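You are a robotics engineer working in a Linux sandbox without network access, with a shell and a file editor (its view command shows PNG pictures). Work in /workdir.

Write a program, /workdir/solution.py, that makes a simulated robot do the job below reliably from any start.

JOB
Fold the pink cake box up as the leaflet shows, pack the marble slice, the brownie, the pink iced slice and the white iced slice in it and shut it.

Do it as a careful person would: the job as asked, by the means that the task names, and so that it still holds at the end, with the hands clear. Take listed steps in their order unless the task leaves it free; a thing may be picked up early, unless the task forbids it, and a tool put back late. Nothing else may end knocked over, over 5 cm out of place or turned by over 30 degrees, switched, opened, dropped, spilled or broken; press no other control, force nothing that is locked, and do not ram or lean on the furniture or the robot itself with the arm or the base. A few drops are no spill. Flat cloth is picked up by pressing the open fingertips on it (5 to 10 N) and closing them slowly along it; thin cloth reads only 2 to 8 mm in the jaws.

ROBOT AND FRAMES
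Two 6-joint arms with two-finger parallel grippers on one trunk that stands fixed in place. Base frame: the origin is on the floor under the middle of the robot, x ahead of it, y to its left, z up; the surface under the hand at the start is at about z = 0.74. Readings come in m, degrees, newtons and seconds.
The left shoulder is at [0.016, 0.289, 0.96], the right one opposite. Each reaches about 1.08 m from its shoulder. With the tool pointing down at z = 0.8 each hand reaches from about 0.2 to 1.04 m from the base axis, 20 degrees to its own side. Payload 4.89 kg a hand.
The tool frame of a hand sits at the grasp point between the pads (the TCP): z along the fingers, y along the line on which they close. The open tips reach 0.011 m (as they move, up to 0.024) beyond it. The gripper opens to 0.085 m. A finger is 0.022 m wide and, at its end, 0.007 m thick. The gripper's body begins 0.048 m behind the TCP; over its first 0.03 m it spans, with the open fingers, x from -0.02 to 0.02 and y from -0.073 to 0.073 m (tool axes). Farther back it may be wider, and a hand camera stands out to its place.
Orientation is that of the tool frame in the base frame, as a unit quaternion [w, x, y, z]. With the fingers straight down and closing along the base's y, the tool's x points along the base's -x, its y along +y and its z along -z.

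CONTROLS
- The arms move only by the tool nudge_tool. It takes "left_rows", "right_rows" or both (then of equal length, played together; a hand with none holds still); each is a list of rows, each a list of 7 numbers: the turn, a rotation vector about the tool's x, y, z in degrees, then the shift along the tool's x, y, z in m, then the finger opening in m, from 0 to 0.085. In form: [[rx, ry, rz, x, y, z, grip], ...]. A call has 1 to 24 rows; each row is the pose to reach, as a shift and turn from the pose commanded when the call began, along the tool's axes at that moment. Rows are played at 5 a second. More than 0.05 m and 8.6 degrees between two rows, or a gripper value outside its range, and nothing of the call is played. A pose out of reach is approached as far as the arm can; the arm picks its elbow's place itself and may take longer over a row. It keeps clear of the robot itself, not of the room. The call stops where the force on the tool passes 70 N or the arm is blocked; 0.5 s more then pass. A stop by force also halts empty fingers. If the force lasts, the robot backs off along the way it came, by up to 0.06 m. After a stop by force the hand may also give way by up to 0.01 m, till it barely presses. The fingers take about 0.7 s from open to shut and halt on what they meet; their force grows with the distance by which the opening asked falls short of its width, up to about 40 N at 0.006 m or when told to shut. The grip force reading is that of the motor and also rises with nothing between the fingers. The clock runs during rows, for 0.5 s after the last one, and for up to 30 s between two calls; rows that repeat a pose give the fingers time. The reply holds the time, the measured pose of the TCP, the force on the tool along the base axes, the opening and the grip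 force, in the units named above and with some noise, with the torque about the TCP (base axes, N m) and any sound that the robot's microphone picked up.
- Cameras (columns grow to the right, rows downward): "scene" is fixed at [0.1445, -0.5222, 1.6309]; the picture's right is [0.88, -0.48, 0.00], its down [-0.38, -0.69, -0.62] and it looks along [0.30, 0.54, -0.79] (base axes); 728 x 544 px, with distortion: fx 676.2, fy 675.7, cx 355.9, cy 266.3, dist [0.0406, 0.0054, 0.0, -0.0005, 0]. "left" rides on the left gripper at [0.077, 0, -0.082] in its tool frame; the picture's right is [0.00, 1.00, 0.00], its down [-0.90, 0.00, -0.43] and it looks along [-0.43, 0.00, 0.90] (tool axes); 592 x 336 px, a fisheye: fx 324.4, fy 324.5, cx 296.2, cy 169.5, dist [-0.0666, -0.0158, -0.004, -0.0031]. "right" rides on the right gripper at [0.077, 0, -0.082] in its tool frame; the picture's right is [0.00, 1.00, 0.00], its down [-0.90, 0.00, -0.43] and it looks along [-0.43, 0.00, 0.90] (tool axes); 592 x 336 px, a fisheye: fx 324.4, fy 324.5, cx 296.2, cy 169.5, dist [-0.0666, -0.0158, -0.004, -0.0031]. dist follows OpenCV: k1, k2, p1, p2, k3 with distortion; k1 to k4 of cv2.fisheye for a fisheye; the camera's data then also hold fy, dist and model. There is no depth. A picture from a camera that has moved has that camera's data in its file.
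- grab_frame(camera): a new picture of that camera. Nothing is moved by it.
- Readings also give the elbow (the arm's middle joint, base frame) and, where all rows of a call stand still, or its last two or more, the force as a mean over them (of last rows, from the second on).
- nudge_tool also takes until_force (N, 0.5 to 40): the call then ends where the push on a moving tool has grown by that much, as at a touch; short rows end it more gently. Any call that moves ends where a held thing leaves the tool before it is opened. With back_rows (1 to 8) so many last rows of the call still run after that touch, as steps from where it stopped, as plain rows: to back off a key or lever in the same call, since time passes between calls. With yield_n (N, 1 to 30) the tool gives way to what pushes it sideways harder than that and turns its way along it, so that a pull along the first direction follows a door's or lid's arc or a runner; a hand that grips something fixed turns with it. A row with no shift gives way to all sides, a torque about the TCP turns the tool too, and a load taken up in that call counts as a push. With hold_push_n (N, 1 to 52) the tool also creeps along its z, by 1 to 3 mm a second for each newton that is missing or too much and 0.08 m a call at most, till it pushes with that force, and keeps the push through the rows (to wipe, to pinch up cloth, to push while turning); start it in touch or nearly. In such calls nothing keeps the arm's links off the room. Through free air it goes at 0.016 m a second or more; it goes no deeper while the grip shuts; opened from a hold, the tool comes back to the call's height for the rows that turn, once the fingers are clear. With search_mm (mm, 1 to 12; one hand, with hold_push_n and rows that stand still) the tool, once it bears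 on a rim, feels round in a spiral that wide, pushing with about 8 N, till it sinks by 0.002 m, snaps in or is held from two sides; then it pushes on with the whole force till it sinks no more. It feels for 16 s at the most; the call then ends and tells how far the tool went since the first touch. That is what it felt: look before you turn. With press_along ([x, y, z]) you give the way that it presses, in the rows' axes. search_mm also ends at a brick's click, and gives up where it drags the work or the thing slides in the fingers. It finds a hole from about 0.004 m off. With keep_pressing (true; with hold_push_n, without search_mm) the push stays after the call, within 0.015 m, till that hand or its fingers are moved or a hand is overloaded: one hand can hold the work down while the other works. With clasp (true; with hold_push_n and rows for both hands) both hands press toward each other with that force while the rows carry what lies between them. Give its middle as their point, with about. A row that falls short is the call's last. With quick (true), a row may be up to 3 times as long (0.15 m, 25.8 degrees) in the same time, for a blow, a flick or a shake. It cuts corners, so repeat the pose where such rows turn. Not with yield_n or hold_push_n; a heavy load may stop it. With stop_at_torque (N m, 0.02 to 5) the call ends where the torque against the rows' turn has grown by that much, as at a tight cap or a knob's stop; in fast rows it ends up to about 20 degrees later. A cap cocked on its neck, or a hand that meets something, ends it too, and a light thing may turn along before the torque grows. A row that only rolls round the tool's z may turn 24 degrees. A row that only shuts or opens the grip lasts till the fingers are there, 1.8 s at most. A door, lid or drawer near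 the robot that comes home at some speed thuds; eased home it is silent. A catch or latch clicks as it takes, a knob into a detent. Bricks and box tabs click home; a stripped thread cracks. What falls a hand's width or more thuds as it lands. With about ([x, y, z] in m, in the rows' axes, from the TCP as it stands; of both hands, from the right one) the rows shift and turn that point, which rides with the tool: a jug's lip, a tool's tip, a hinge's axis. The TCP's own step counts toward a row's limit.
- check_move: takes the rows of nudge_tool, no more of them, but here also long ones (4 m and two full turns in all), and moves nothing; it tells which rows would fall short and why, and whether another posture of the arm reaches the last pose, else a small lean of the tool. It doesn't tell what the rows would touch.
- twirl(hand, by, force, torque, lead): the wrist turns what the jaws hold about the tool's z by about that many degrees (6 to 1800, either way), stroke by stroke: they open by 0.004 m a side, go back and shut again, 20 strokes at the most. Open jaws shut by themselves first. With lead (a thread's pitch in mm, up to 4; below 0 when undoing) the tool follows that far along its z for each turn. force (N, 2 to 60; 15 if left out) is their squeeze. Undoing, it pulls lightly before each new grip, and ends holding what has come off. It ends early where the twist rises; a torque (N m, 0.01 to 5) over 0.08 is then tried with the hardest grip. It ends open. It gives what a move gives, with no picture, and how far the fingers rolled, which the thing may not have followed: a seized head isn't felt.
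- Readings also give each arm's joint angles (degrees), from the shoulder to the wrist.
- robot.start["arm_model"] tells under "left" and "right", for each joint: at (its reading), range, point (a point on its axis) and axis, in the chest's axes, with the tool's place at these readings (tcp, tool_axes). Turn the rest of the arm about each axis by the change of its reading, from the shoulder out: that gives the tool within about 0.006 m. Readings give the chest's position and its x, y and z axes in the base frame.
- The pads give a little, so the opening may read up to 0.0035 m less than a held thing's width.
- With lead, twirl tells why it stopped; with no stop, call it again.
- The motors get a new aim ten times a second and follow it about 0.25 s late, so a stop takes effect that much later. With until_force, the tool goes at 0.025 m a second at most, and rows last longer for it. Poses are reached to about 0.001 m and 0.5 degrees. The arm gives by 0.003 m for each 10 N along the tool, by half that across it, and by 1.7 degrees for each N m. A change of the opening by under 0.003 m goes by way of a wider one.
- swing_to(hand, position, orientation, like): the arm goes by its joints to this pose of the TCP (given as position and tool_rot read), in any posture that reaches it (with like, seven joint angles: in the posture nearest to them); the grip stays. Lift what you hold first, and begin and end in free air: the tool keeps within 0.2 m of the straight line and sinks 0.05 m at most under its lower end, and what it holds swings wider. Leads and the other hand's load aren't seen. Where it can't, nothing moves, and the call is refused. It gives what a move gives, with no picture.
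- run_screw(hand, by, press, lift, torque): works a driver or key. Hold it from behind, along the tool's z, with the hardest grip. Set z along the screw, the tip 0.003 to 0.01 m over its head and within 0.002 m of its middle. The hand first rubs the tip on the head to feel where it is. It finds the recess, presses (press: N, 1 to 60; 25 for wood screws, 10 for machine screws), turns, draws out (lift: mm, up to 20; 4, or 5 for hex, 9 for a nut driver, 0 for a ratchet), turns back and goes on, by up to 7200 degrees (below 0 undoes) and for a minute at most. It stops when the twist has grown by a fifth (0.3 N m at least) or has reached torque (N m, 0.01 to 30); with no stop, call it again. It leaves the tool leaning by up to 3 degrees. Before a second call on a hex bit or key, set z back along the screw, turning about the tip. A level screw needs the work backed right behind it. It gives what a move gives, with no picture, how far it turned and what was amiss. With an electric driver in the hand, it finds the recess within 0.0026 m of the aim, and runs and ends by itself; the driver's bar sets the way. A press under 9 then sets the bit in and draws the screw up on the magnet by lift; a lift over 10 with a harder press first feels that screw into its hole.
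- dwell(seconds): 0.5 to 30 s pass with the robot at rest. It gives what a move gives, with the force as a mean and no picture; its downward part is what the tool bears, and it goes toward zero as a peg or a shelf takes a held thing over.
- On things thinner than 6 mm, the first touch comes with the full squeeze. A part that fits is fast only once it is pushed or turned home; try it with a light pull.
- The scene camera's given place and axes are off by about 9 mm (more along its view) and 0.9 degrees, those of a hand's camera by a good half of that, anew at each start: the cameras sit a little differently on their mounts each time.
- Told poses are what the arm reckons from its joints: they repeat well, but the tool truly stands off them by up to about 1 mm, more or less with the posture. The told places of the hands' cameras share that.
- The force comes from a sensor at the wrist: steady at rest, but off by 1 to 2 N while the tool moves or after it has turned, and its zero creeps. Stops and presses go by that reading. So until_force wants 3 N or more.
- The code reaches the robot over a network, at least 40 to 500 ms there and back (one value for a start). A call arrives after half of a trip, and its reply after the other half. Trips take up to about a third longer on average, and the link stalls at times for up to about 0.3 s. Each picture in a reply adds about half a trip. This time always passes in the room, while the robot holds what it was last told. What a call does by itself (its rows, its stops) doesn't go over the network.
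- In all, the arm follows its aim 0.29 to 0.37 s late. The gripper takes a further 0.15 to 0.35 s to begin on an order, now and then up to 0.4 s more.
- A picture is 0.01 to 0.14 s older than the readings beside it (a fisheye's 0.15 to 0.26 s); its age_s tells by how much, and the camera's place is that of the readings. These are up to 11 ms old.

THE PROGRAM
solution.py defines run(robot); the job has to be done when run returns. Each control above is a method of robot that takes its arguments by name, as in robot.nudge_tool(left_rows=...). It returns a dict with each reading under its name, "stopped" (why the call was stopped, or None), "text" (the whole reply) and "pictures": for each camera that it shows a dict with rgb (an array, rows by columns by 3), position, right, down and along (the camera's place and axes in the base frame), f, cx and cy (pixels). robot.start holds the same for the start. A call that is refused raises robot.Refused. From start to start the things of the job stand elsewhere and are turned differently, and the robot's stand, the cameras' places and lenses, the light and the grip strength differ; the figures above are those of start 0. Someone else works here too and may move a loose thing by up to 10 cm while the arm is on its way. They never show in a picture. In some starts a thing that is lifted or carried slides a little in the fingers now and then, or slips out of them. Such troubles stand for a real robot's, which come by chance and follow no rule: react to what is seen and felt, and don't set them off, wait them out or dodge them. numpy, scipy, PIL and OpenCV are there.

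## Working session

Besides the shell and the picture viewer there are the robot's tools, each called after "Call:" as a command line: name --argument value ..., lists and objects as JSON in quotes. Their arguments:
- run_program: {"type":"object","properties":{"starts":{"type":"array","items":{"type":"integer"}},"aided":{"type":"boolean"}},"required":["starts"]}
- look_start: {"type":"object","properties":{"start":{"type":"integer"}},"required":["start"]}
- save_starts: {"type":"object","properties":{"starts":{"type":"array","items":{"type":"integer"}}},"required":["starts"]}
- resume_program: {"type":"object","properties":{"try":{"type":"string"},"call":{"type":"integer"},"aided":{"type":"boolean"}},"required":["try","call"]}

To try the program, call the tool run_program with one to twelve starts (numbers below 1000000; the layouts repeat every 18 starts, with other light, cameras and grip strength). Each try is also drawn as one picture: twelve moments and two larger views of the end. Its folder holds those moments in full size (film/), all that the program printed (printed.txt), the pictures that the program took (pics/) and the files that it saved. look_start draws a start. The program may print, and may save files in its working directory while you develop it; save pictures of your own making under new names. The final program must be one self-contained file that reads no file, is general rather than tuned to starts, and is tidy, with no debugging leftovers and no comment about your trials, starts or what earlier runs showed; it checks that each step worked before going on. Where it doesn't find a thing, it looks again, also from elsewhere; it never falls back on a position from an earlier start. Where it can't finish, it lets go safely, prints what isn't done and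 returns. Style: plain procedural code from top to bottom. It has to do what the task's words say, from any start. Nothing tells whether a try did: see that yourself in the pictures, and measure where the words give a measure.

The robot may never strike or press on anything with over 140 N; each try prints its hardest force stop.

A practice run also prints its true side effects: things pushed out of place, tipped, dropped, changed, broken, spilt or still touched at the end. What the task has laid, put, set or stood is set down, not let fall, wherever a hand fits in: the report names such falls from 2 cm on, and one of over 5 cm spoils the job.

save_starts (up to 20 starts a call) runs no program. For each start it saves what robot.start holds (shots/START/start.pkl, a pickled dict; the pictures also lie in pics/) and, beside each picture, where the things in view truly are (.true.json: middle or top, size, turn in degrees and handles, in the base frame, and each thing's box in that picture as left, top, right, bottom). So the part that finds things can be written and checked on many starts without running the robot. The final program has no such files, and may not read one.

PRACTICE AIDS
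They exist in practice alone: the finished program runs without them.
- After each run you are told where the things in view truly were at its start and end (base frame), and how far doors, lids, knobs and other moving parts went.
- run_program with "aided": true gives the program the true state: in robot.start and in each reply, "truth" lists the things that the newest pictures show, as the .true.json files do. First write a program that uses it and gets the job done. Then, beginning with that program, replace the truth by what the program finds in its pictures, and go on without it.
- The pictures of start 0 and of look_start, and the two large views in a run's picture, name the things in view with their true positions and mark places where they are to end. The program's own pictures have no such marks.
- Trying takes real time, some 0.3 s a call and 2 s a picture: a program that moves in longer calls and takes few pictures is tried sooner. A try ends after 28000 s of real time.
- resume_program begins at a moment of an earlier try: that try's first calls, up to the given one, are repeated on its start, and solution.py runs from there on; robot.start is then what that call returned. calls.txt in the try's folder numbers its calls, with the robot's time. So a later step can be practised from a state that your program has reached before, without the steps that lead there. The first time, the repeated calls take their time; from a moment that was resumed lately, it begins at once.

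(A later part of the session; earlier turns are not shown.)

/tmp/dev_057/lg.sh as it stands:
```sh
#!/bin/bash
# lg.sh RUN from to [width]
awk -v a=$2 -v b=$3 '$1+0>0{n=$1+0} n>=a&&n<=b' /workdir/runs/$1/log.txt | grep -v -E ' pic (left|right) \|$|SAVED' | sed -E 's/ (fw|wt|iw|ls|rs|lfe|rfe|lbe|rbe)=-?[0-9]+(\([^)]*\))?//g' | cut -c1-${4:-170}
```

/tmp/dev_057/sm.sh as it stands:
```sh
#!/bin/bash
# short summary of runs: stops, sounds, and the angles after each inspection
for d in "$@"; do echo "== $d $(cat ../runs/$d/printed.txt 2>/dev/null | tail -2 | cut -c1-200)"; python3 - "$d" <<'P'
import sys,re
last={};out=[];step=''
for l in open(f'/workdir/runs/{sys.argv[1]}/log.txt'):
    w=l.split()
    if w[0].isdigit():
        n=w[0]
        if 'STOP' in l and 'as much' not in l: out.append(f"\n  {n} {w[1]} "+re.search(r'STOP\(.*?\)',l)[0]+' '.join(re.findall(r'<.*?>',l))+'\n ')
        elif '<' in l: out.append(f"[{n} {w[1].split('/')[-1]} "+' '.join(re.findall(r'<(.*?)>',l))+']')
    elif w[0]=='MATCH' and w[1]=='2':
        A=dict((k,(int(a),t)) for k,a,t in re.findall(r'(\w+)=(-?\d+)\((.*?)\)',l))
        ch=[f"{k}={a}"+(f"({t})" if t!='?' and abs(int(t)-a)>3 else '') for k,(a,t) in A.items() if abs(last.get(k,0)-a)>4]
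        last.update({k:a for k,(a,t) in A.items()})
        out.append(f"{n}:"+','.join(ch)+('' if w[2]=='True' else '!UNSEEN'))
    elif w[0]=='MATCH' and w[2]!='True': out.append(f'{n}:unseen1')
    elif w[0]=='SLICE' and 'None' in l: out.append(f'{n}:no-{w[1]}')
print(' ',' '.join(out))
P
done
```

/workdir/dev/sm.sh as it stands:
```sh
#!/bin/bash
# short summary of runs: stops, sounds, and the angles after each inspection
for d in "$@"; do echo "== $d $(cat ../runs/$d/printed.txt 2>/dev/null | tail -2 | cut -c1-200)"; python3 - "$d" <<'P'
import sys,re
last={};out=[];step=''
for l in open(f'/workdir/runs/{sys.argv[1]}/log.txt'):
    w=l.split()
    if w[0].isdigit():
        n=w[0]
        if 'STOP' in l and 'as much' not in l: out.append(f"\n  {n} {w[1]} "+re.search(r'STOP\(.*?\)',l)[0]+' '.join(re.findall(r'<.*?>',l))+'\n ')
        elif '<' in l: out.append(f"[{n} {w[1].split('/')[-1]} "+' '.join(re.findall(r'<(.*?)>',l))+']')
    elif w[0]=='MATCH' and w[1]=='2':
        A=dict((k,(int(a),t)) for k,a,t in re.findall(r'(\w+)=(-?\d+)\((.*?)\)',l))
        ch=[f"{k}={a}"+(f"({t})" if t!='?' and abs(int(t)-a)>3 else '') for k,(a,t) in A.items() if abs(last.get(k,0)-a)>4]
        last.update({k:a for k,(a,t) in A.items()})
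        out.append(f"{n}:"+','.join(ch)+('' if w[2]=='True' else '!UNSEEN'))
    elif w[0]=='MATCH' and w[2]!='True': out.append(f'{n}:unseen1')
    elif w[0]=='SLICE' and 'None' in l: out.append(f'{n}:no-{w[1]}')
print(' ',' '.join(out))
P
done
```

```bash
cd /workdir/dev; R=$(ls ../runs | tail -6); ./sm.sh $R | cut -c1-520; ./pk.sh $R | sed 's/pick_slice *the force on the tool *//g' | grep -v '^==' | sed 's/ \[[0-9]* peel[^]]*\]//g' | cut -c1-400
```

```text
== 071_start41 
  31: 40: 58:ls=85 76:rs=84 92:lfe=79,lbe=116 108:rfe=81,rbe=92 
  132 fold_front/roll_front STOP(row 2 : the held thing left the tool; the commande)
  [141 latch_front heard: click,click] 146:fw=89,wt=90,iw=90,lfe=90,rs=90,rfe=90 162:bw=39 174:lw=93 186:rw=94 200:flap=70 280: 301:bw=86,lid=93,flap=87
== 071_start42 
  31: 40: 49: 67:ls=84 85:rs=84 101:lfe=80,lbe=93 117:lbe=107,rfe=79,rbe=105 
  141 fold_front/roll_front STOP(row 2 : the held thing left the tool; the commande)
  [150 latch_front heard: click,click] 155:fw=89,wt=90,iw=90,ls=90,lfe=90,rs=90,rfe=90 171:bw=39 183:lw=94 195:rw=95 209:flap=70 289: 310:bw=86,lid=93,flap=87
== 071_start43 Stopped: the box could not be brought to its place. Not done: fold the box, pack the slices, shut the box.
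  31: 40: 58:ls=83 76:rs=85 92:lfe=80,lbe=96 108:rfe=80,rbe=106 
  139 fold_front/latch_front STOP(row 3 : the force on the tool passed its limit at )
  [144 inspect heard: thud] 147:fw=38,wt=82,iw=29 153: 159: 165: 171: 177: 183:
== 071_start44 
  31: 40: 58:ls=82 76:rs=84 92:lfe=80,lbe=96 108:rfe=80,rbe=106 [141 latch_front heard: click,click] 146:fw=89,wt=90,iw=90,ls=90,lfe=90,rs=90,rfe=90 162:bw=39 174:lw=92 186:rw=97 200:flap=69 280: 301:bw=86,lid=93,flap=87
== 071_start45 
  31: 40: 58:ls=85 76:rs=85 92:lfe=80,lbe=97 108:rfe=80,rbe=98 
  131 fold_front/roll_front STOP(row 2 : the held thing left the tool; the commande)
  [140 press_down heard: click,click] 146:fw=90,wt=90,iw=90,lfe=90,rs=90,rfe=90 155: 171:bw=39 183:lw=95 195:rw=96 209:flap=70 305: 326:bw=86,lid=93,flap=87
== 071_start46 
  31: 40: 58:ls=84 76:rs=83 92:lfe=80,lbe=99 108:rfe=81,rbe=92 
  132 fold_front/roll_front STOP(row 2 : the held thing left the tool; the commande)
  [140 press_down heard: click,click] 146:fw=89,wt=90,iw=90,ls=90,lfe=90,rs=90,rfe=90 155: 171:bw=39 183:lw=95 195:rw=94 209:flap=70 289: 310:bw=86,lid=93,flap=87
 [132 roll_front the held thing left th z20.5] 204h0 P79 PLACE 219b0 223h0 P80 PLACE 238b0 242h0 P80 PLACE 257b0 261h0 P80 PLACE 276b0
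 [141 roll_front the held thing left th z20.7] 213h0 P80 PLACE 228b0 232h0 P80 PLACE 247b0 251h0 P80 PLACE 266b0 270h0 P80 PLACE 285b0
 [139 latch_front the force on the tool  z14.9]
 204h0 P79 PLACE 219b0 223h0 P80 PLACE 238b0 242h0 P80 PLACE 257b0 261h0 P85 PLACE 276b0
 [131 roll_front the held thing left th z25.7] 213h0 216h0 P50 LAY 229h0 P80 PLACE 244b0 248h0 P80 PLACE 263b0 267h0 P80 PLACE 282b0 286h0 P80 PLACE 301b0
 [132 roll_front the held thing left th z21.6] 213h0 P80 PLACE 228b0 232h0 P80 PLACE 247b0 251h0 P80 PLACE 266b0 270h0 P80 PLACE 285b0
```

```bash
cd /workdir/dev; ls; wc -l motion.py vision.py vision2.py look.py fold.py pack.py main.py; ./lg.sh 071_start43 108 185 220
```

```text
R0.pkl
_res.py
b.sh
bad.py
cam.py
chk.py
dbg.py
dump.py
e1.py
e2.py
e3.py
e4.py
ev.py
fl.sh
fold.py
fold1.py
fold2.py
gen.py
grip_view.py
inj.txt
lay.py
lg.sh
lib0.py
look.py
m1.py
m2.py
m2k.py
m3.py
m4.py
main.py
mk.sh
mkset.py
mock.py
mockrun.py
mont.py
motion.py
old
pack.py
pic.py
pk.sh
res.py
rule.py
rule2.py
set.pkl
sm.sh
st1.py
st2.py
st3.py
sub.py
sv.py
t1.py
t10.py
t11.py
t12.py
t2.py
t3.py
t4.py
t5.py
t6.py
t7.py
t8.py
t9.py
v3.py
vision.py
vision2.py
  237 motion.py
  195 vision.py
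   87 vision2.py
   81 look.py
  356 fold.py
  143 pack.py
  119 main.py
 1218 total
   MATCH 2 True [534,534] [0.5373,0.1507,-0.9048] true at 
109 hold_flat/hold t204 L[41.9,0.1,89.2] g0.0 |
   MATCH 1 True [246,246] [0.5375,0.1505,-0.9403] true at  
111 hold_flat/hold t206 L[42.1,-0.0,5.8] g0.0 |
112 hold/press_down t208 L[42.4,-0.3,1.9] g0.0 Fl[-8,3,30] |
   MATCH 1 True [252,252] [0.5377,0.1503,-0.8675] true at  
114 raise_front/peel t212 Fl[-7,2,30] R[-189.7,0.1,2.7] g0.0 |
115 raise_front/peel t214 STOP(row 6 : the force on the tool changed by as much a) Fl[-7,2,30] R[-190.0,0.1,0.9] g0.0 |
116 raise_front/peel t215 Fl[-7,2,30] R[-190.1,0.1,1.1] g0.0 |
117 raise_front/peel t217 Fl[-6,2,29] R[-181.4,-0.1,0.9] g0.0 Fr[-7,-1,3] |
118 raise_front/peel t220 Fl[-3,1,29] R[-180.6,-0.1,1.0] g0.0 Fr[-9,1,3] |
119 raise_front/peel t222 Fl[-2,0,28] R[-169.1,-0.1,37.1] g0.0 Fr[-7,-1,3] |
120 raise_front/peel t223 Fl[-3,1,31] R[-191.5,0.2,4.1] g0.0 |
121 fold_front/raise_front t225 Fl[-3,1,32] R[-194.5,-27.7,1.8] g49.9 |
122 fold_front/raise_front t229 Fl[-2,1,31] R[-132.3,-28.1,49.5] g49.9 Fr[-3,0,1] |
123 fold_front/raise_front t231 Fl[-2,1,31] R[-138.8,-28.4,25.2] g49.9 |
124 fold_front/raise_front t233 Fl[-2,1,31] R[-116.1,-28.6,57.4] g49.9 |
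125 fold_front/raise_front t237 Fl[-2,1,31] R[-111.6,-0.4,62.3] g49.9 |
126 fold_front/roll_front t239 Fl[-2,1,31] R[-84.7,-0.2,59.6] g49.9 |
127 fold_front/roll_front t241 Fl[-2,1,31] R[-73.1,-0.4,56.2] g46.4 Fr[0,-1,3] |
128 fold_front/roll_front t243 Fl[-2,1,31] R[-62.6,-0.1,53.1] g40.9 Fr[0,1,5] |
129 fold_front/roll_front t245 Fl[-2,1,31] R[-58.6,-0.2,46.4] g36.8 |
130 fold_front/roll_front t247 Fl[-2,1,31] R[-52.0,-0.3,39.0] g33.1 |
131 fold_front/roll_front t249 Fl[-2,1,31] R[-50.5,-0.5,33.5] g29.9 Fr[0,0,4] |
132 fold_front/roll_front t250 Fl[-2,1,31] R[-53.6,-0.4,29.1] g24.9/10N Fr[-2,-1,9] |
133 fold_front/roll_front t252 Fl[-2,1,31] R[-58.1,-0.2,23.0] g15.1/3N Fr[-3,0,5] |
134 fold_front/roll_front t254 Fl[-2,1,30] R[-62.3,-0.1,19.1] g6.1/37N Fr[-3,-3,14] |
135 fold_front/latch_front t258 L[-61.6,78.9,59.4] g0.0 Fl[-1,-3,-1] Fr[-4,-2,16] |
136 latch_front/press_down t260 L[-61.6,79.1,56.5] g0.0 Fl[-3,-3,13] Fr[-3,-3,14] |
137 fold_front/latch_front t263 Fl[-3,-4,10] R[-61.9,0.1,19.0] g9.9 |
138 latch_front/press_down t265 L[-60.6,78.9,55.4] g0.0 Fl[-3,-4,24] |
139 fold_front/latch_front t267 STOP(row 3 : the force on the tool passed its limit at ) Fl[-3,-4,5] R[-61.3,0.3,14.9] g6.4/37N |
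140 let_go/release t269 L[-60.5,116.8,114.4] g20.0 Fl[0,-3,-2] |
141 lock_front/let_go t270 L[-61.3,117.4,199.7] g20.0 Fl[0,-3,-2] |
142 let_go/release t273 Fl[-1,-3,-2] R[-61.3,0.3,84.2] g20.3 |
143 lock_front/let_go t274 Fl[0,-3,-2] R[-62.0,0.1,200.1] g20.9 |
144 lock_front/inspect t278 L[49.3,101.0,250.6] g85.3 R[49.4,-99.7,250.3] g85.3 <heard: thud> |
145 lock_front/inspect t279 |
   MATCH 2 True [640,722] [0.5223,0.1171,3.1115] true at 
148 bring_to_place/slide_blank t282 L[184.6,111.6,142.4] g0.0 R[9.6,-50.4,141.2] g0.0 |
   MATCH 1 True [226,226] [0.5146,0.1165,3.1744] true at  
150 bring_to_place/inspect t285 L[49.2,101.5,250.5] g85.3 R[50.0,-99.0,250.2] g85.3 |
151 bring_to_place/inspect t286 |
   MATCH 2 True [739,742] [0.5229,0.1175,3.0365] true at 
154 bring_to_place/slide_blank t290 L[185.2,110.3,142.7] g0.0 R[10.7,-50.9,140.7] g0.0 |
   MATCH 1 True [217,217] [0.5156,0.1167,3.1695] true at  
156 bring_to_place/inspect t293 L[49.6,99.4,250.2] g85.3 R[49.1,-99.6,250.2] g84.7 |
157 bring_to_place/inspect t294 |
   MATCH 2 True [743,743] [0.5228,0.1173,3.0386] true at 
160 bring_to_place/slide_blank t298 L[185.6,110.4,142.7] g0.0 R[11.0,-50.6,141.7] g0.0 |
   MATCH 1 True [215,215] [0.5151,0.1166,3.1878] true at  
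162 bring_to_place/inspect t300 L[49.2,99.6,250.3] g84.7 R[49.3,-99.7,249.8] g85.3 |
163 bring_to_place/inspect t302 |
   MATCH 2 True [743,743] [0.5229,0.1171,3.0491] true at 
166 bring_to_place/slide_blank t305 L[185.4,110.4,142.3] g0.0 R[10.9,-49.9,141.4] g0.0 |
   MATCH 1 True [222,222] [0.5148,0.1167,3.2293] true at  
168 bring_to_place/inspect t308 L[49.5,99.3,250.1] g85.3 R[49.6,-100.0,250.3] g85.3 |
169 bring_to_place/inspect t309 |
   MATCH 2 True [746,745] [0.5228,0.1175,3.0459] true at 
172 bring_to_place/slide_blank t312 L[184.9,110.9,142.6] g0.0 R[10.3,-50.2,141.3] g0.0 |
   MATCH 1 True [221,221] [0.5162,0.1166,3.1424] true at  
174 bring_to_place/inspect t315 L[49.7,99.7,250.3] g85.3 R[49.9,-99.4,249.9] g85.3 |
175 bring_to_place/inspect t316 |
   MATCH 2 True [739,739] [0.5229,0.1175,3.0216] true at 
178 bring_to_place/slide_blank t320 L[185.5,110.1,142.0] g0.0 R[10.2,-50.6,141.3] g0.0 |
   MATCH 1 True [194,194] [0.5154,0.117,3.067] true at  
180 bring_to_place/inspect t323 L[49.6,99.1,250.2] g85.3 R[49.9,-100.2,250.3] g85.3 |
181 bring_to_place/inspect t324 |
   MATCH 2 True [744,745] [0.5229,0.1173,3.0345] true at 
184 let_go/release t328 L[41.9,113.2,318.9] g85.3 |
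185 let_go t329 L[42.2,113.2,318.9] g85.3 |
```

```bash
cd /workdir/dev; cat motion.py look.py fold.py main.py
```

```text
import re
from contextlib import suppress

import cv2
import numpy as np
from scipy.optimize import least_squares
from scipy.spatial.transform import Rotation

HANDS = ("left", "right")
SIDE = {"left": 1.0, "right": -1.0}
OTHER = {"left": "right", "right": "left"}
UP = np.array([0.0, 0.0, 1.0])
DOWN = np.diag([-1.0, 1.0, -1.0])
TABLE = 0.74
CARD = 0.0015
HOLD_FORCE = 30.0
GIVE = np.array([0.00015, 0.00015, 0.0003])
TIP_HALF_WIDTH = 0.011
PAD = 0.0065
OPEN = 0.085
NEAR = 0.42

# The blank, in the box's frame.
HALF_DEPTH, HALF_WIDTH, WALL = 0.0645, 0.096, 0.0522
EAR_HINGE, EAR = 0.0625, {"front": 0.0602, "back": 0.0563}
WALL_TOP, INNER_WALL = 0.0045, 0.0522
LID, LID_HALF_WIDTH, WING, FLAP = 0.1223, 0.0925, 0.0445, 0.0448
LID_HINGE = HALF_DEPTH + WALL
FLAP_HINGE = LID_HINGE + LID
FRONT = ("front wall", "wall top", "inner wall")
END = {"front": -1.0, "back": 1.0}
PINKNESS, PINK = np.float32([1, -1.7, 0.7]), 0.17

# For each panel: the angle at which it comes to rest once folded, and the least and the most that will do.
ANGLES = {"side": (82, 74, 100), "front ear": (81, 68, 180), "back ear": (88, 78, 180), "front wall": (90, 82, 98),
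          "wing": (94, 89, 112), "flap": (67, 52, 90),
          "back wall": (38, 30, 100)}

SLICES = ("marble slice", "brownie", "pink iced slice", "white iced slice")
SLICE_LENGTH, SLICE_WIDTH, SLICE_HEIGHT, CRUMB_HEIGHT = 0.06, 0.034, 0.023, 0.02
TRAY_FLOOR, TRAY_HALF_LENGTH, TRAY_HALF_WIDTH = TABLE + 0.004, 0.105, 0.095
GRIP_HEIGHT, SQUEEZE, OVER_TRAY, OVER_WALL = 0.008, 0.003, 0.045, 0.072
TIPPING_LEAN, TIPPING_TURN = 63, 110

# Ways to grip a slice: the turn from its length, the shift from its middle and the opening.
GRIPS = ((0, 0, 0.08), (0, 0, 0.07), (90, 0, 0.05), (0, 0.012, 0.07), (0, -0.012, 0.07), (90, 0.016, 0.05), (90, -0.016, 0.05))

state = {}


class Trouble(Exception):
    """A step did not work."""


class Blocked(Trouble):
    """A hand met something in its way, or did not reach."""


def sin(degrees):
    return np.sin(np.radians(degrees))


def cos(degrees):
    return np.cos(np.radians(degrees))


def turn(axis, degrees):
    axis = np.asarray(axis, float)
    return cv2.Rodrigues(axis / np.linalg.norm(axis) * np.radians(degrees))[0]


def measured(hand):
    reply = state["reply"]
    w, x, y, z = reply[hand + "_tool_rot"]
    return np.array(reply[hand + "_position"], float), Rotation.from_quat([x, y, z, w]).as_matrix()


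def begin(robot):
    state.clear()
    state.update(robot=robot, reply=robot.start, aim={}, heard="", hang=GRIP_HEIGHT, box=np.zeros(3), fixed=set())
    state.update(bend=dict.fromkeys(PANELS, 0.0), mount={hand: np.zeros(6) for hand in HANDS})
    for hand in HANDS:
        state["aim"][hand] = measured(hand) + (float(np.clip(robot.start[hand + "_gripper_width"], 0, 0.085)),)


def between(a, b, step=0.045, angle=8.4):
    """Poses from a to b, each at most one row apart."""
    spin = Rotation.from_matrix(a[1].T @ b[1]).as_rotvec()
    count = max(1, int(np.ceil(max(np.linalg.norm(b[0] - a[0]) / step, np.degrees(np.linalg.norm(spin)) / angle) - 1e-6)))
    return [(a[0] + (b[0] - a[0]) * k / count, a[1] @ Rotation.from_rotvec(spin * k / count).as_matrix(), b[2])
            for k in range(1, count + 1)]


def rows_from(start, poses):
    return [[float(x) for x in (*np.degrees(Rotation.from_matrix(start[1].T @ rot).as_rotvec()),
                                *(start[1].T @ (place - start[0])), grip)] for place, rot, grip in poses]


def unloaded(hand, pose):
    """The pose asked of a hand that has crept on until it pushes."""
    _, rot, grip = pose
    return measured(hand)[0] - rot @ (GIVE * (rot.T @ np.array(state["reply"][hand + "_ft_force"]))), rot, grip


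def move(step=0.045, until_force=None, push=None, **ways):
    """Takes one hand or both through their poses. With until_force, tells whether they got to the end without a touch."""
    paths = {}
    for hand, poses in ways.items():
        paths[hand] = []
        for a, b in zip([state["aim"][hand]] + poses, poses):
            paths[hand] += between(a, b, step)
    count = max(len(path) for path in paths.values())
    options = {name: value for name, value in (("until_force", until_force), ("hold_push_n", push)) if value}
    for first in range(0, count, 24):
        parts = {hand: (path + [path[-1]] * (count - len(path)))[first:first + 24] for hand, path in paths.items()}
        reply = state["robot"].nudge_tool(**{hand + "_rows": rows_from(state["aim"][hand], part)
                                             for hand, part in parts.items()}, **options)
        state["reply"] = reply
        state["heard"] += reply["text"]
        short = {hand: np.linalg.norm(measured(hand)[0] - part[-1][0]) for hand, part in parts.items()}
        stopped = reply["stopped"] or (not push and max(short.values()) > 0.02 and "a pose is out of reach")
        for hand, part in parts.items():
            (place, rot), last = measured(hand), part[-1]
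            free = np.linalg.norm(reply[hand + "_ft_force"]) < 4.5
            settled = len(part) > 2 and np.allclose(last[0], part[-3][0])
            if stopped:
                state["aim"][hand] = (place, last[1] if until_force else rot, last[2])
            elif push:
                state["aim"][hand] = unloaded(hand, last)
            else:
                state["aim"][hand] = (place, *last[1:]) if free and (settled or short[hand] > 0.002) else last
        if stopped:
            if until_force:
                return False
            if "left the tool" not in stopped:
                raise Blocked(stopped)
            row = first + int(re.search(r"row (\d+)", stopped)[1])
            return move(step, None, push, **{hand: path[min(row, len(path)) - 1:] for hand, path in paths.items()})
    return True


def go(hand, *poses, **options):
    return move(**{hand: list(poses)}, **options)


def wait(seconds):
    state["reply"] = state["robot"].dwell(seconds=seconds)
    state["heard"] += state["reply"]["text"]


def shifted(pose, shift):
    return pose[0] + shift, pose[1], pose[2]


def tip_reach(grip):
    """How far the fingertips stand beyond the TCP at this opening."""
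    return np.sqrt(0.05715 ** 2 - (grip / 2 - 0.0055) ** 2) - 0.0329


def box_axes():
    return turn(UP, state["box"][2])


def in_room(point):
    """From the box's frame (u to the lid, v to the left, z up from the table) to the base frame."""
    return np.array([*state["box"][:2], TABLE]) + box_axes() @ np.asarray(point, float)


def in_box(point):
    return box_axes().T @ (point - in_room((0, 0, 0)))


def tool(hand, tip, yaw=None, lean=(0, 0), grip=0.0):
    """Pose with the fingertips' middle at tip (box frame). At yaw 0 the camera stands toward the box's front; without a
    yaw, toward the hand's own side. lean: degrees by which the wrist is off the vertical toward u and v."""
    rot = turn(UP, -90 * SIDE[hand] if yaw is None else yaw) @ DOWN
    if np.hypot(*lean) > 0:
        rot = turn((-lean[1], lean[0], 0), np.hypot(*lean)) @ rot
    rot = box_axes() @ rot
    return in_room(tip) - rot[:, 2] * tip_reach(grip), rot, grip


def room_pose(hand, x, y, height, yaw=None, grip=OPEN):
    """Like tool, with the fingers straight down, but in the base frame."""
    yaw = -90 * SIDE[hand] if yaw is None else yaw
    return tool(hand, in_box(np.array([x, y, TABLE + height])), yaw - state["box"][2], grip=grip)


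def gripping(pose, grip):
    return pose[0], pose[1], grip


def backed(pose, distance):
    return shifted(pose, -pose[1][:, 2] * distance)


def tip_height(pose):
    return pose[0][2] + pose[1][2, 2] * tip_reach(pose[2]) - TABLE


def raised(pose, height):
    """The pose straight above, with the fingertips at least so high over the table."""
    return shifted(pose, UP * max(0.0, height - tip_height(pose)))


def way_over(hand, pose, height=0.09):
    """Up, across and down to the pose."""
    return [raised(state["aim"][hand], height), raised(pose, height), pose]


def pressing_pose(hand, spot, yaw=None, lean=(0, 0), gap=0.0):
    """Pose in which the lowest corner of the shut fingertips is gap above the flat card."""
    rot = tool(hand, (0, 0, 0), yaw, lean)[1]
    corner = TIP_HALF_WIDTH * abs(rot[2, 0]) + PAD * abs(rot[2, 1])
    return tool(hand, (*spot, CARD + corner + gap), yaw, lean)


def press(hand, way, force, keep=False):
    """Pushes along way (box frame) until the force is there. Tells whether it came."""
    way, options = box_axes() @ way, {"keep_pressing": True} if keep else {}
    for _ in range(3):
        _, rot, grip = state["aim"][hand]
        reply = state["robot"].nudge_tool(**{hand + "_rows": [[0.0] * 6 + [grip]] * 7}, hold_push_n=force,
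                                          press_along=[float(x) for x in rot.T @ way], **options)
        state["reply"] = reply
        state["heard"] += reply["text"]
        state["aim"][hand] = unloaded(hand, state["aim"][hand])
        if -way @ reply[hand + "_ft_force"] > 0.72 * force:
            return True
    return False


def press_down(hand, force=HOLD_FORCE):
    """Pins the card to the table with a hand that is just above it, and keeps it so."""
    press(hand, -UP, force, keep=True)




def picture(hand):
    return view_of(hand, state["robot"].grab_frame(camera=hand)["pictures"][hand])


def look_from(**ways):
    """Takes the hands along their ways, lets them settle and gives their cameras' views."""
    with suppress(Blocked):
        move(**ways)
    wait(0.5)
    for hand in ways:
        if np.linalg.norm(measured(hand)[0] - state["aim"][hand][0]) > 0.0015:
            state["aim"][hand] = (measured(hand)[0], *state["aim"][hand][1:])
    return [picture(hand) for hand in ways]


def watching(hand, aside=0.0):
    """Pose from which the hand's camera sees the whole box."""
    return tool(hand, (0.05, SIDE[hand] * (0.1 + aside), 0.25), None, (0, SIDE[hand] * (11 + 100 * aside)), OPEN)


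def match_box(views, expected=None, turns=(0,)):
    """Brings the model up to date, both from where it was and by a wide search, and keeps the better. expected: the
    angles that the last step should have given its panels. Tells whether the box was made out."""
    def fitted(angles, wide):
        state["box"], state["bend"] = box, {**bend, **angles}
        if wide:
            search_box(views, unsure, turns)
        agreeing = fit_box(views, {**loose, **unsure})
        state["box"][2] = (state["box"][2] + 180) % 360 - 180
        return agreeing * (max(map(stray_pink, views)) < 0.15), state["box"], state["bend"]

    box, bend, unsure = state["box"], state["bend"], dict.fromkeys(expected or (), 30.0)
    loose = {name: 4.0 for name, angle in bend.items() if angle > 5 and name not in state["fixed"]}
    for angles in (expected, {}) if expected else ({},):
        agreeing, state["box"], state["bend"] = max(fitted(angles, False), fitted(angles, True), key=lambda fit: fit[0])
        if agreeing > 45 * len(views):
            return True
    state["box"], state["bend"] = box, bend
    return False


def inspect(expected=None):
    """Both hands rise and look at the box."""
    for aside in (0.0, 0.1, 0.05):
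        views = look_from(**{hand: way_over(hand, watching(hand, aside), 0.2) for hand in HANDS})
        if match_box(views, expected, (0,) if aside == 0 else (0, -40, 40)):
            return
    raise Trouble("the box is out of sight")


def box_stayed(hand):
    """Looks with a watching hand whether the box is still where it was."""
    before, bend = state["box"], dict(state["bend"])
    state["fixed"], fixed = set(PANELS), state["fixed"]
    seen = match_box([picture(hand)])
    stayed = seen and np.linalg.norm((state["box"] - before) / (0.004, 0.004, 2.5)) < 1
    state.update(bend=bend, fixed=fixed, box=before if stayed else state["box"])
    return stayed


def find_blank():
    for x, y in ((0.5, 0.24), (0.45, 0.08), (0.55, 0.38), (0.62, 0.15)):
        views = look_from(left=[room_pose("left", x, y, 0.3)], right=[room_pose("right", 0.45, -0.26, 0.28)])
        state["box"] = np.array([x - 0.06, y - 0.06, 0.0])
        if match_box(views[:1], turns=range(0, 360, 40)):
            return
    raise Trouble("the blank was not found")


def calibrate():
    """Learns how the hand cameras sit on their mounts, from views of the flat blank from several sides."""
    views = []
    for u, height, yaw in ((0.0, 0.17, 0), (-0.05, 0.2, 90), (0.11, 0.17, 140), (0.18, 0.2, 90), (0.05, 0.27, 90)):
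        x, y, _ = in_room((u, 0, 0))
        views += look_from(**{hand: [room_pose(hand, x, y + SIDE[hand] * 0.11, height, -SIDE[hand] * yaw)] for hand in HANDS})
    match_box(views)
    if fit_box(views, {}, True) < 60 * len(views):
        raise Trouble("the blank's outline was not made out")
    return views


def release(hand, opening=0.045):
    opened = gripping(state["aim"][hand], opening)
    go(hand, *[opened] * 3, backed(opened, 0.07))


def pinch(hand, pose):
    """Closes the jaws on the card, if the other hand sees that the box has not been moved. Tells whether they hold it."""
    ready = gripping(pose, 0.045)
    go(hand, *way_over(hand, backed(ready, 0.07), 0.22))
    if not box_stayed(OTHER[hand]):
        return False
    go(hand, ready, *[pose] * 4)
    if CARD / 2 < state["reply"][hand + "_gripper_width"] < 0.012:
        return True
    release(hand)
    return False


def pinching_front(v=-0.03, height=0.022):
    return tool("right", (-HALF_DEPTH + WALL_TOP / 2, v, height))


def carry_box():
    """Draws the box to its place by the locked front wall."""
    if pinch("right", pinching_front()):
        state["box"] = state["place"].copy()
        go("right", pinching_front(), step=0.015)
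        release("right")


def slide_blank():
    """Both hands press on the blank and carry it along the table to its place."""
    spots = {"left": (0.185, 0.112), "right": (0.01, -0.05)}
    move(**{hand: way_over(hand, pressing_pose(hand, spots[hand], gap=0.14), 0.14) for hand in HANDS})
    if not box_stayed("left"):
        return
    move(**{hand: [pressing_pose(hand, spots[hand], gap=0.002)] for hand in HANDS})
    move(push=14, **{hand: [state["aim"][hand]] * 5 for hand in HANDS})
    start, change, ways = state["box"], state["place"] - state["box"], {hand: [] for hand in HANDS}
    steps = int(np.clip((np.hypot(*change[:2]) + abs(change[2]) * 0.003) / 0.006, 1, 24))
    for k in range(1, steps + 1):
        state["box"] = start + change * k / steps
        for hand in HANDS:
            place, rot, grip = pressing_pose(hand, spots[hand])
            ways[hand].append((np.array([*place[:2], state["aim"][hand][0][2]]), rot, grip))
    move(push=14, **ways)


def bring_to_place(leeway=(0.02, 0.02, 8)):
    for _ in range(6):
        if (np.abs(state["box"] - state["place"]) < leeway).all():
            return
        attempt(carry_box if "front wall" in state["fixed"] else slide_blank)
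        inspect()
    raise Trouble("the box could not be brought to its place")


def hold(hand, place, force=HOLD_FORCE):
< truncated lines 379-469 >
...seconds in (("front", 154, 1), ("back", 163, 3)):
        if not in_place(f"{hand} {name} ear"):
            fold_ear(hand, END[name], angle + extra / 2, seconds + extra / 4)
    outside, upright = (tool(hand, (0, s * (HALF_WIDTH + TIP_HALF_WIDTH + gap), 0.036)) for gap in (0.03, 0.002))
    go(hand, *way_over(hand, outside, 0.08), upright, upright, outside)


def way(angle):
    """Direction of a front panel that has been raised by this angle."""
    return np.array([-cos(angle), 0, sin(angle)])


def on_inner_wall(wall, bend, distance):
    return (np.array([-HALF_DEPTH, 0, CARD / 2]) + way(wall) * WALL + way(wall + bend / 2) * WALL_TOP
            + way(wall + bend) * distance + way(wall + bend - 90) * CARD / 2)


def leading_finger(spot, normal, spin, lean, grip=0.05):
    """The right hand's finger that is to go inside stands over spot, with its nearest corner in the plane there."""
    axes = box_axes().T @ tool("right", spot, 180 - spin, (lean, 0))[1]
    stand_off = TIP_HALF_WIDTH * abs(axes[:, 0] @ normal) + PAD / 2 * abs(axes[:, 1] @ normal)
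    return tool("right", spot + normal * stand_off + axes[:, 1] * (grip + PAD) / 2, 180 - spin, (lean, 0), grip)


def on_edge(wall, bend, depth, lean=0):
    return leading_finger(on_inner_wall(wall, bend, INNER_WALL) - way(90 + lean) * depth, way(lean), 0, lean)


def on_face(wall, bend, distance, spin=90, lean=-12, grip=0.05):
    return leading_finger(on_inner_wall(wall, bend, distance), way(wall + bend - 90), spin, lean, grip)


def raise_front():
    """Creases the inner wall, shovels the fingers in under it and pushes near the crease, which raises the front wall."""
    ready = shifted(on_edge(0, 12, 0.01), box_axes() @ way(0) * 0.009)
    if sum(state["bend"][name] for name in FRONT) < 20:
        peel("right", (-HALF_DEPTH - WALL - WALL_TOP / 2, 0.0), (-1, 0), INNER_WALL + WALL_TOP / 2, 180)
    else:
        go("right", *way_over("right", ready, 0.13))
    go("right", *[ready] * 4)
    go("right", *[on_edge(*a) for a in ((0, 12, 0.01), (1, 20, 0.012), (2, 30, 0.014), (4, 41, 0.015), (7, 53, 0.016),
                                        (10, 65, 0.017), (12, 76, 0.018))], step=0.007)
    go("right", on_edge(8, 64, 0.025, -16), on_edge(8, 56, 0.031, -28))
    go("right", *[on_face(*a) for a in ((18, 60, 0.021, 0, -24), (27, 62, 0.02, 0, -18), (36, 63, 0.02, 0))], step=0.006)
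    go("right", *[on_face(*a) for a in ((43, 64, 0.02, 25), (50, 65, 0.02, 55), (57, 67, 0.021))], step=0.006)


def roll_front():
    """Rolls the inner wall down over the ears and pinches it to the front wall. Tells whether the jaws hold both."""
    go("right", *[on_face(*a) for a in ((63, 70, 0.021), (68, 77, 0.022), (71, 87, 0.025))], step=0.005)
    for wall, bend, distance, lean, grip in ((73, 98, 0.03, -12, 0.046), (75, 108, 0.034, -10, 0.04), (78, 116, 0.035, -8, 0.036),
                                             (85, 124, 0.036, -4, 0.033), (89, 135, 0.036, 0, 0.0295),
                                             (89, 150, 0.036, 0, 0.0225), (89, 165, 0.035, 0, 0.0145)):
        go("right", *[on_face(wall, bend, distance, 90, lean, grip)] * 2)
    go("right", *[pinching_front(0, 0.013)] * 4)
    return 0.004 < state["reply"]["right_gripper_width"] < 0.011


def latch_front():
    """The left hand presses on the wall's top while the right pinches and lets go, till the tabs click into their slots."""
    shut = pinching_front(0, 0.013)
    top = shifted(pressing_pose("left", (-HALF_DEPTH + 0.003, 0.078), 0, (0, 32)), UP * (WALL + 0.006))
    go("left", raised(state["aim"]["left"], 0.07), tool("left", (0.01, 0.085, 0.08), -45, (8, 30)), shifted(top, UP * 0.015), top)
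    press_down("left", 12)
    go("right", *[gripping(shut, 0.01)] * 3)
    for force in (24, 14, 32, 8):
        press_down("left", force)
        go("right", *[shut] * 3)
        press_down("left", 46)
        go("right", *[gripping(shut, 0.025)] * 3)
        if state["heard"].count("click") >= 2:
            break
    go("left", raised(state["aim"]["left"], 0.08), tool("left", (0, 0.17, 0.11)))


def fold_front():
    """Tells whether the front wall was heard to lock."""
    state["heard"] = ""
    hold_flat("left", (0.042, 0), (32, 0))
    if state["bend"]["front wall"] < 30:
        raise_front()
    else:
        go("right", *way_over("right", on_face(57, 50, 0.021), 0.13))
    if roll_front():
        latch_front()
    else:
        go("right", *[gripping(state["aim"]["right"], 0.05)] * 3)
        go("right", raised(state["aim"]["right"], 0.12))
    return "click" in state["heard"]


def on_panel(name, tip, rot, angles=None):
    """Pose of shut fingers that is given in the flat blank and has moved with a panel. angles: if not as they are now."""
    turned, shift = panel_frames(state["box"], {**state["bend"], **(angles or {})})[name]
    return turned @ (tip - rot[:, 2] * tip_reach(0)) + shift, turned @ rot, 0.0


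def pinching(hand, name, spot, slant, angles=None):
    """The jaws reach in over the flap's edge and close on a panel. slant: degrees of the wrist toward the hand's side."""
    s = SIDE[hand]
    across, inward = np.array([-sin(slant), s * cos(slant), 0]), -np.array([cos(slant), s * sin(slant), 0])
    return on_panel(name, np.array([*spot, 0]), np.column_stack([across, np.cross(inward, across), inward]), angles)


def raise_back(extra):
    """The right hand tips the box by its front wall till the left can take the lid's corner and swing the back wall up."""
    def tipped(degrees):
        pivot, rot = in_room((-HALF_DEPTH, 0, 0)), turn(box_axes()[:, 1], -degrees)
        place, axes, grip = pinching_front()
        return pivot + rot @ (place - pivot), rot @ axes, grip

    def corner(back):
        return pinching("left", "lid", (0.205, 0.052), 58, {"back wall": back, "lid": 0})

    take("right", pinching_front)
    tip = np.linspace(0, max(0.0, 24 - 0.6 * state["bend"]["back wall"]), 5)
    go("right", *map(tipped, tip))
    ready = gripping(corner(36), 0.065)
    go("left", *way_over("left", backed(ready, 0.075), 0.2), ready)
    go("right", *map(tipped, tip[::-1]))
    go("left", *[corner(36)] * 4)
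    go("left", *map(corner, np.linspace(36, 90, 10)))
    wait(5 + extra)
    go("left", *map(corner, np.linspace(90, 45, 8)))
    release("left")
    release("right")


def push_over(hand, name, hinge, length, rot, angle, seconds):
    """The fingers get under the edge of a panel that hangs on the lid, push it over to angle and let it back."""
    def toward(a):
        return np.cross(UP, axis) * cos(a) + UP * sin(a)

    def at(a):
        lean = np.clip(90 - a, 0, 35)
        corner = length * toward(a) - np.interp(a, (55, 90), (0.014, 0.008)) * toward(max(a, 55)) + CARD * toward(a - 90)
        return on_panel("lid", (*hinge, 0) + corner + TIP_HALF_WIDTH * toward(-lean), turn(axis, -lean) @ rot @ DOWN)

    axis, start = PANELS[name]["axis"], state["bend"][name] - 20
    go(hand, *way_over(hand, shifted(at(start), box_axes() @ toward(0) * 0.025), 0.22), at(start))
    go(hand, *map(at, np.linspace(start, angle, 20)))
    wait(seconds)
    go(hand, *map(at, np.linspace(angle, 55, 8)), backed(at(55), 0.04))


def fold_wing(hand, extra):
    s, holder = SIDE[hand], OTHER[hand]
    take(holder, lambda: pinching(holder, "lid", (0.221, -s * 0.045), 49))
    push_over(hand, hand + " wing", (0.196, s * LID_HALF_WIDTH), WING, turn(UP, -90 * s), 163 + extra / 2, 5 + extra / 2)
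    release(holder)


def fold_flap(extra):
    """The flap is creased only lightly: its spring against the front wall keeps the lid shut."""
    def on_wing(angles=None):
        return on_panel("right wing", np.array([0.17, -LID_HALF_WIDTH - 0.014, 0]),
                        turn((1, 0, 0), 90) @ DOWN, angles)

    take("right", on_wing)
    go("right", on_wing({"right wing": 78}))
    push_over("left", "flap", (FLAP_HINGE, -0.02), FLAP, turn((-1, 0, 0), 22), 126 + extra, 2)
    go("right", on_wing())
    release("right")


def shut_lid():
    """The right hand pins the front wall. The left pushes the lid up from behind, hooks the flap in with one finger while
    the other bears on the lid, and presses the lid home."""
    def rising(slope):
        return way(180 - slope)

    def corner(back, lid):
        return np.array([HALF_DEPTH, 0.03, CARD / 2]) + rising(back) * WALL + rising(back + lid) * LID

    def on_lid(back, lid, distance, lean, spin=90, grip=0.0):
        """The rear fingertip's foremost edge touches the lid so far below the flap's crease."""
        normal = rising(back + lid - 90)
        spot = corner(back, lid) - rising(back + lid) * distance + normal * CARD / 2
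        if grip:
            return tool("left", spot + rising(180 - lean) * grip / 2, None, (lean, 0), grip)
        edge, tilt = TIP_HALF_WIDTH * cos(spin) + PAD * sin(spin), 180 - back - lid - lean
        return tool("left", spot + (normal * abs(sin(tilt)) - rising(back + lid) * cos(tilt)) * edge, -spin, (lean, 0))

    def behind(back, lid):
        if back + lid > 90:
            return on_lid(back, lid, 0.012, (back + lid - 90) * 0.8, 0)
        return tool("left", corner(back, lid) + (TIP_HALF_WIDTH + 0.001, 0, -0.012), 0)

    def tucking(back, lid, flap, grip=0.048, distance=0.024):
        rear = np.sqrt(grip ** 2 - (distance * sin(flap)) ** 2) - distance * cos(flap)
        return on_lid(back, lid, rear, 180 - back - lid - np.degrees(np.arcsin(distance * sin(flap) / grip)), 90, grip)

    hold("right", lambda: tool("right", (-HALF_DEPTH - 0.0055, -0.045, WALL + CARD + 0.002), 0, (-22, -12)), 20)
    start, rest = min(state["bend"]["back wall"], 60) - 12, np.clip(state["bend"]["lid"], 0, 50)
    go("left", *way_over("left", behind(start, rest), 0.22))
    go("left", *[behind(back, rest) for back in np.linspace(start, 90, 8)])
    go("left", *[behind(90, lid) for lid in np.linspace(rest, 50, 7)[1:]])
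    go("left", *[on_lid(90, 50, 0.012, 40, spin) for spin in (30, 60, 90)])
    go("left", *[on_lid(90, 50, 0.028, 38, 90, 0.048)] * 3)
    go("left", *[tucking(*a) for a in ((89, 52, 55), (88, 54, 72), (86, 57, 88))], step=0.01)
    go("left", *[tucking(*a) for a in ((85, 61, 100), (84, 66, 108), (84, 72, 109))], step=0.01)
    go("left", tucking(84, 81, 107), step=0.006)
    go("left", *[on_lid(87, 77, 0.046, lean, 90, 0.06) for lean in (-12, -6, 0, 6, 12)])
    go("left", *[on_lid(*a, 0.046, 15, 90, 0.06) for a in ((88, 82), (89, 87), (90, 92))], step=0.004)
    wait(3)
    go("left", raised(state["aim"]["left"], 0.12))


def let_go():
    """Sets down a slice that is still held, opens the fingers and draws both hands back."""
    if holds_slice():
        set_down(shifted(state["aim"]["right"], -UP * tip_height(state["aim"]["right"])))
    for hand in HANDS:
        with suppress(Blocked):
            release(hand, max(state["aim"][hand][2], 0.02))
            go(hand, raised(state["aim"][hand], 0.2))


def attempt(step, *arguments):
    """Gives what the step gives, or None if a hand was blocked on the way."""
    try:
        return step(*arguments)
    except Blocked:
        let_go()


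def in_place(name):
    low, high = ANGLES[name.removeprefix("left ").removeprefix("right ")][1:]
    return low <= state["bend"][name] <= high


def fold(names, step, *arguments):
    """Does a folding step and looks whether its panels stand as they should; if not, again with more over-folding."""
    for extra in (0, 8, 16):
        attempt(step, *arguments, extra)
        inspect({name: ANGLES[name.removeprefix("left ").removeprefix("right ")][0] for name in names})
        if all(in_place(name) for name in names):
            return
    raise Trouble("the " + " and ".join(name for name in names if not in_place(name)) + " did not stay in place")


def find_things():
    find_blank()
    for x, y in ((0.45, -0.26), (0.45, -0.38), (0.36, -0.2), (0.58, -0.2)):
        view, = look_from(right=[room_pose("right", x, y, 0.28)])
        places = {name: find_slice(view, name, (x, y + 0.05), 0.22) for name in SLICES}
        state["slices"] = {name: place for name, place in places.items() if place is not None}
        if len(state["slices"]) >= 3:
            state["spots"] = list(state["slices"].values())
            state["tray"] = np.mean(state["spots"], axis=0)[:2]
            return
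    raise Trouble("the slices were not found")


def make_room():
    """Slides the blank to lie square, wholly on the table and clear of the leaflet and the tray."""
    views = calibrate()
    turned = state["spots"][0][2]
    y = max(0.14, state["tray"][1] + TRAY_HALF_LENGTH * abs(sin(turned)) + TRAY_HALF_WIDTH * abs(cos(turned)) + 0.195)
    feet = [foot for foot in (find_leaflet(view, y) for view in views) if foot]
    if not feet:
        raise Trouble("the leaflet's foot was not found")
    state["place"] = np.array([np.median(feet) - FLAP_HINGE - FLAP - 0.05, y, 0.0])
    inspect()
    bring_to_place((0.012, 0.015, 4))


def lock_front():
    """Once the front wall has locked, it holds the sides and the front ears square."""
    held = [*FRONT[1:], *[hand + part for hand in HANDS for part in (" side", " front ear")]]
    for _ in range(4):
        if attempt(fold_front):
            state["bend"].update(dict.fromkeys(held, 90.0))
            state["fixed"] = set(held)
            inspect({"front wall": 90})
            if in_place("front wall"):
                state["bend"]["front wall"] = 90.0
                state["fixed"].add("front wall")
                return
        state["fixed"] = set()
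        inspect(dict(zip(FRONT, (30, 20, 35))))
    raise Trouble("the front wall did not lock")


def fold_box():
    for hand in HANDS:
        fold([hand + " side"], fold_side, hand)
    for hand in HANDS:
        fold([hand + " front ear", hand + " back ear"], fold_ears, hand)
    lock_front()
    state["fixed"] |= {hand + " back ear" for hand in HANDS}
    state["place"][0] = NEAR
    fold(["back wall"], raise_back)
    for hand in HANDS:
        fold([hand + " wing"], fold_wing, hand)
    fold(["flap"], fold_flap)


def pack_box():
    for name, v in zip(SLICES, (0.0645, 0.0215, -0.0215, -0.0645)):
        pack(name, v)
    inspect()


def shut_box():
    for _ in range(3):
        attempt(shut_lid)
        inspect({"back wall": 88, "lid": 92, "flap": 87})
        if state["bend"]["back wall"] + state["bend"]["lid"] > 174 and state["bend"]["back wall"] > 82:
            return
    raise Trouble("the lid did not stay shut")


def run(robot):
    begin(robot)
    steps = [("find the box and the slices", find_things), ("make room for the box", make_room), ("fold the box", fold_box),
             ("pack the slices", pack_box), ("shut the box", shut_box)]
    try:
        while steps:
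            steps[0][1]()
            steps.pop(0)
    except (Trouble, robot.Refused) as trouble:
        print(f"Stopped: {trouble}. Not done: {', '.join(words for words, _ in steps)}.")
        with suppress(Trouble, robot.Refused):
            let_go()
```

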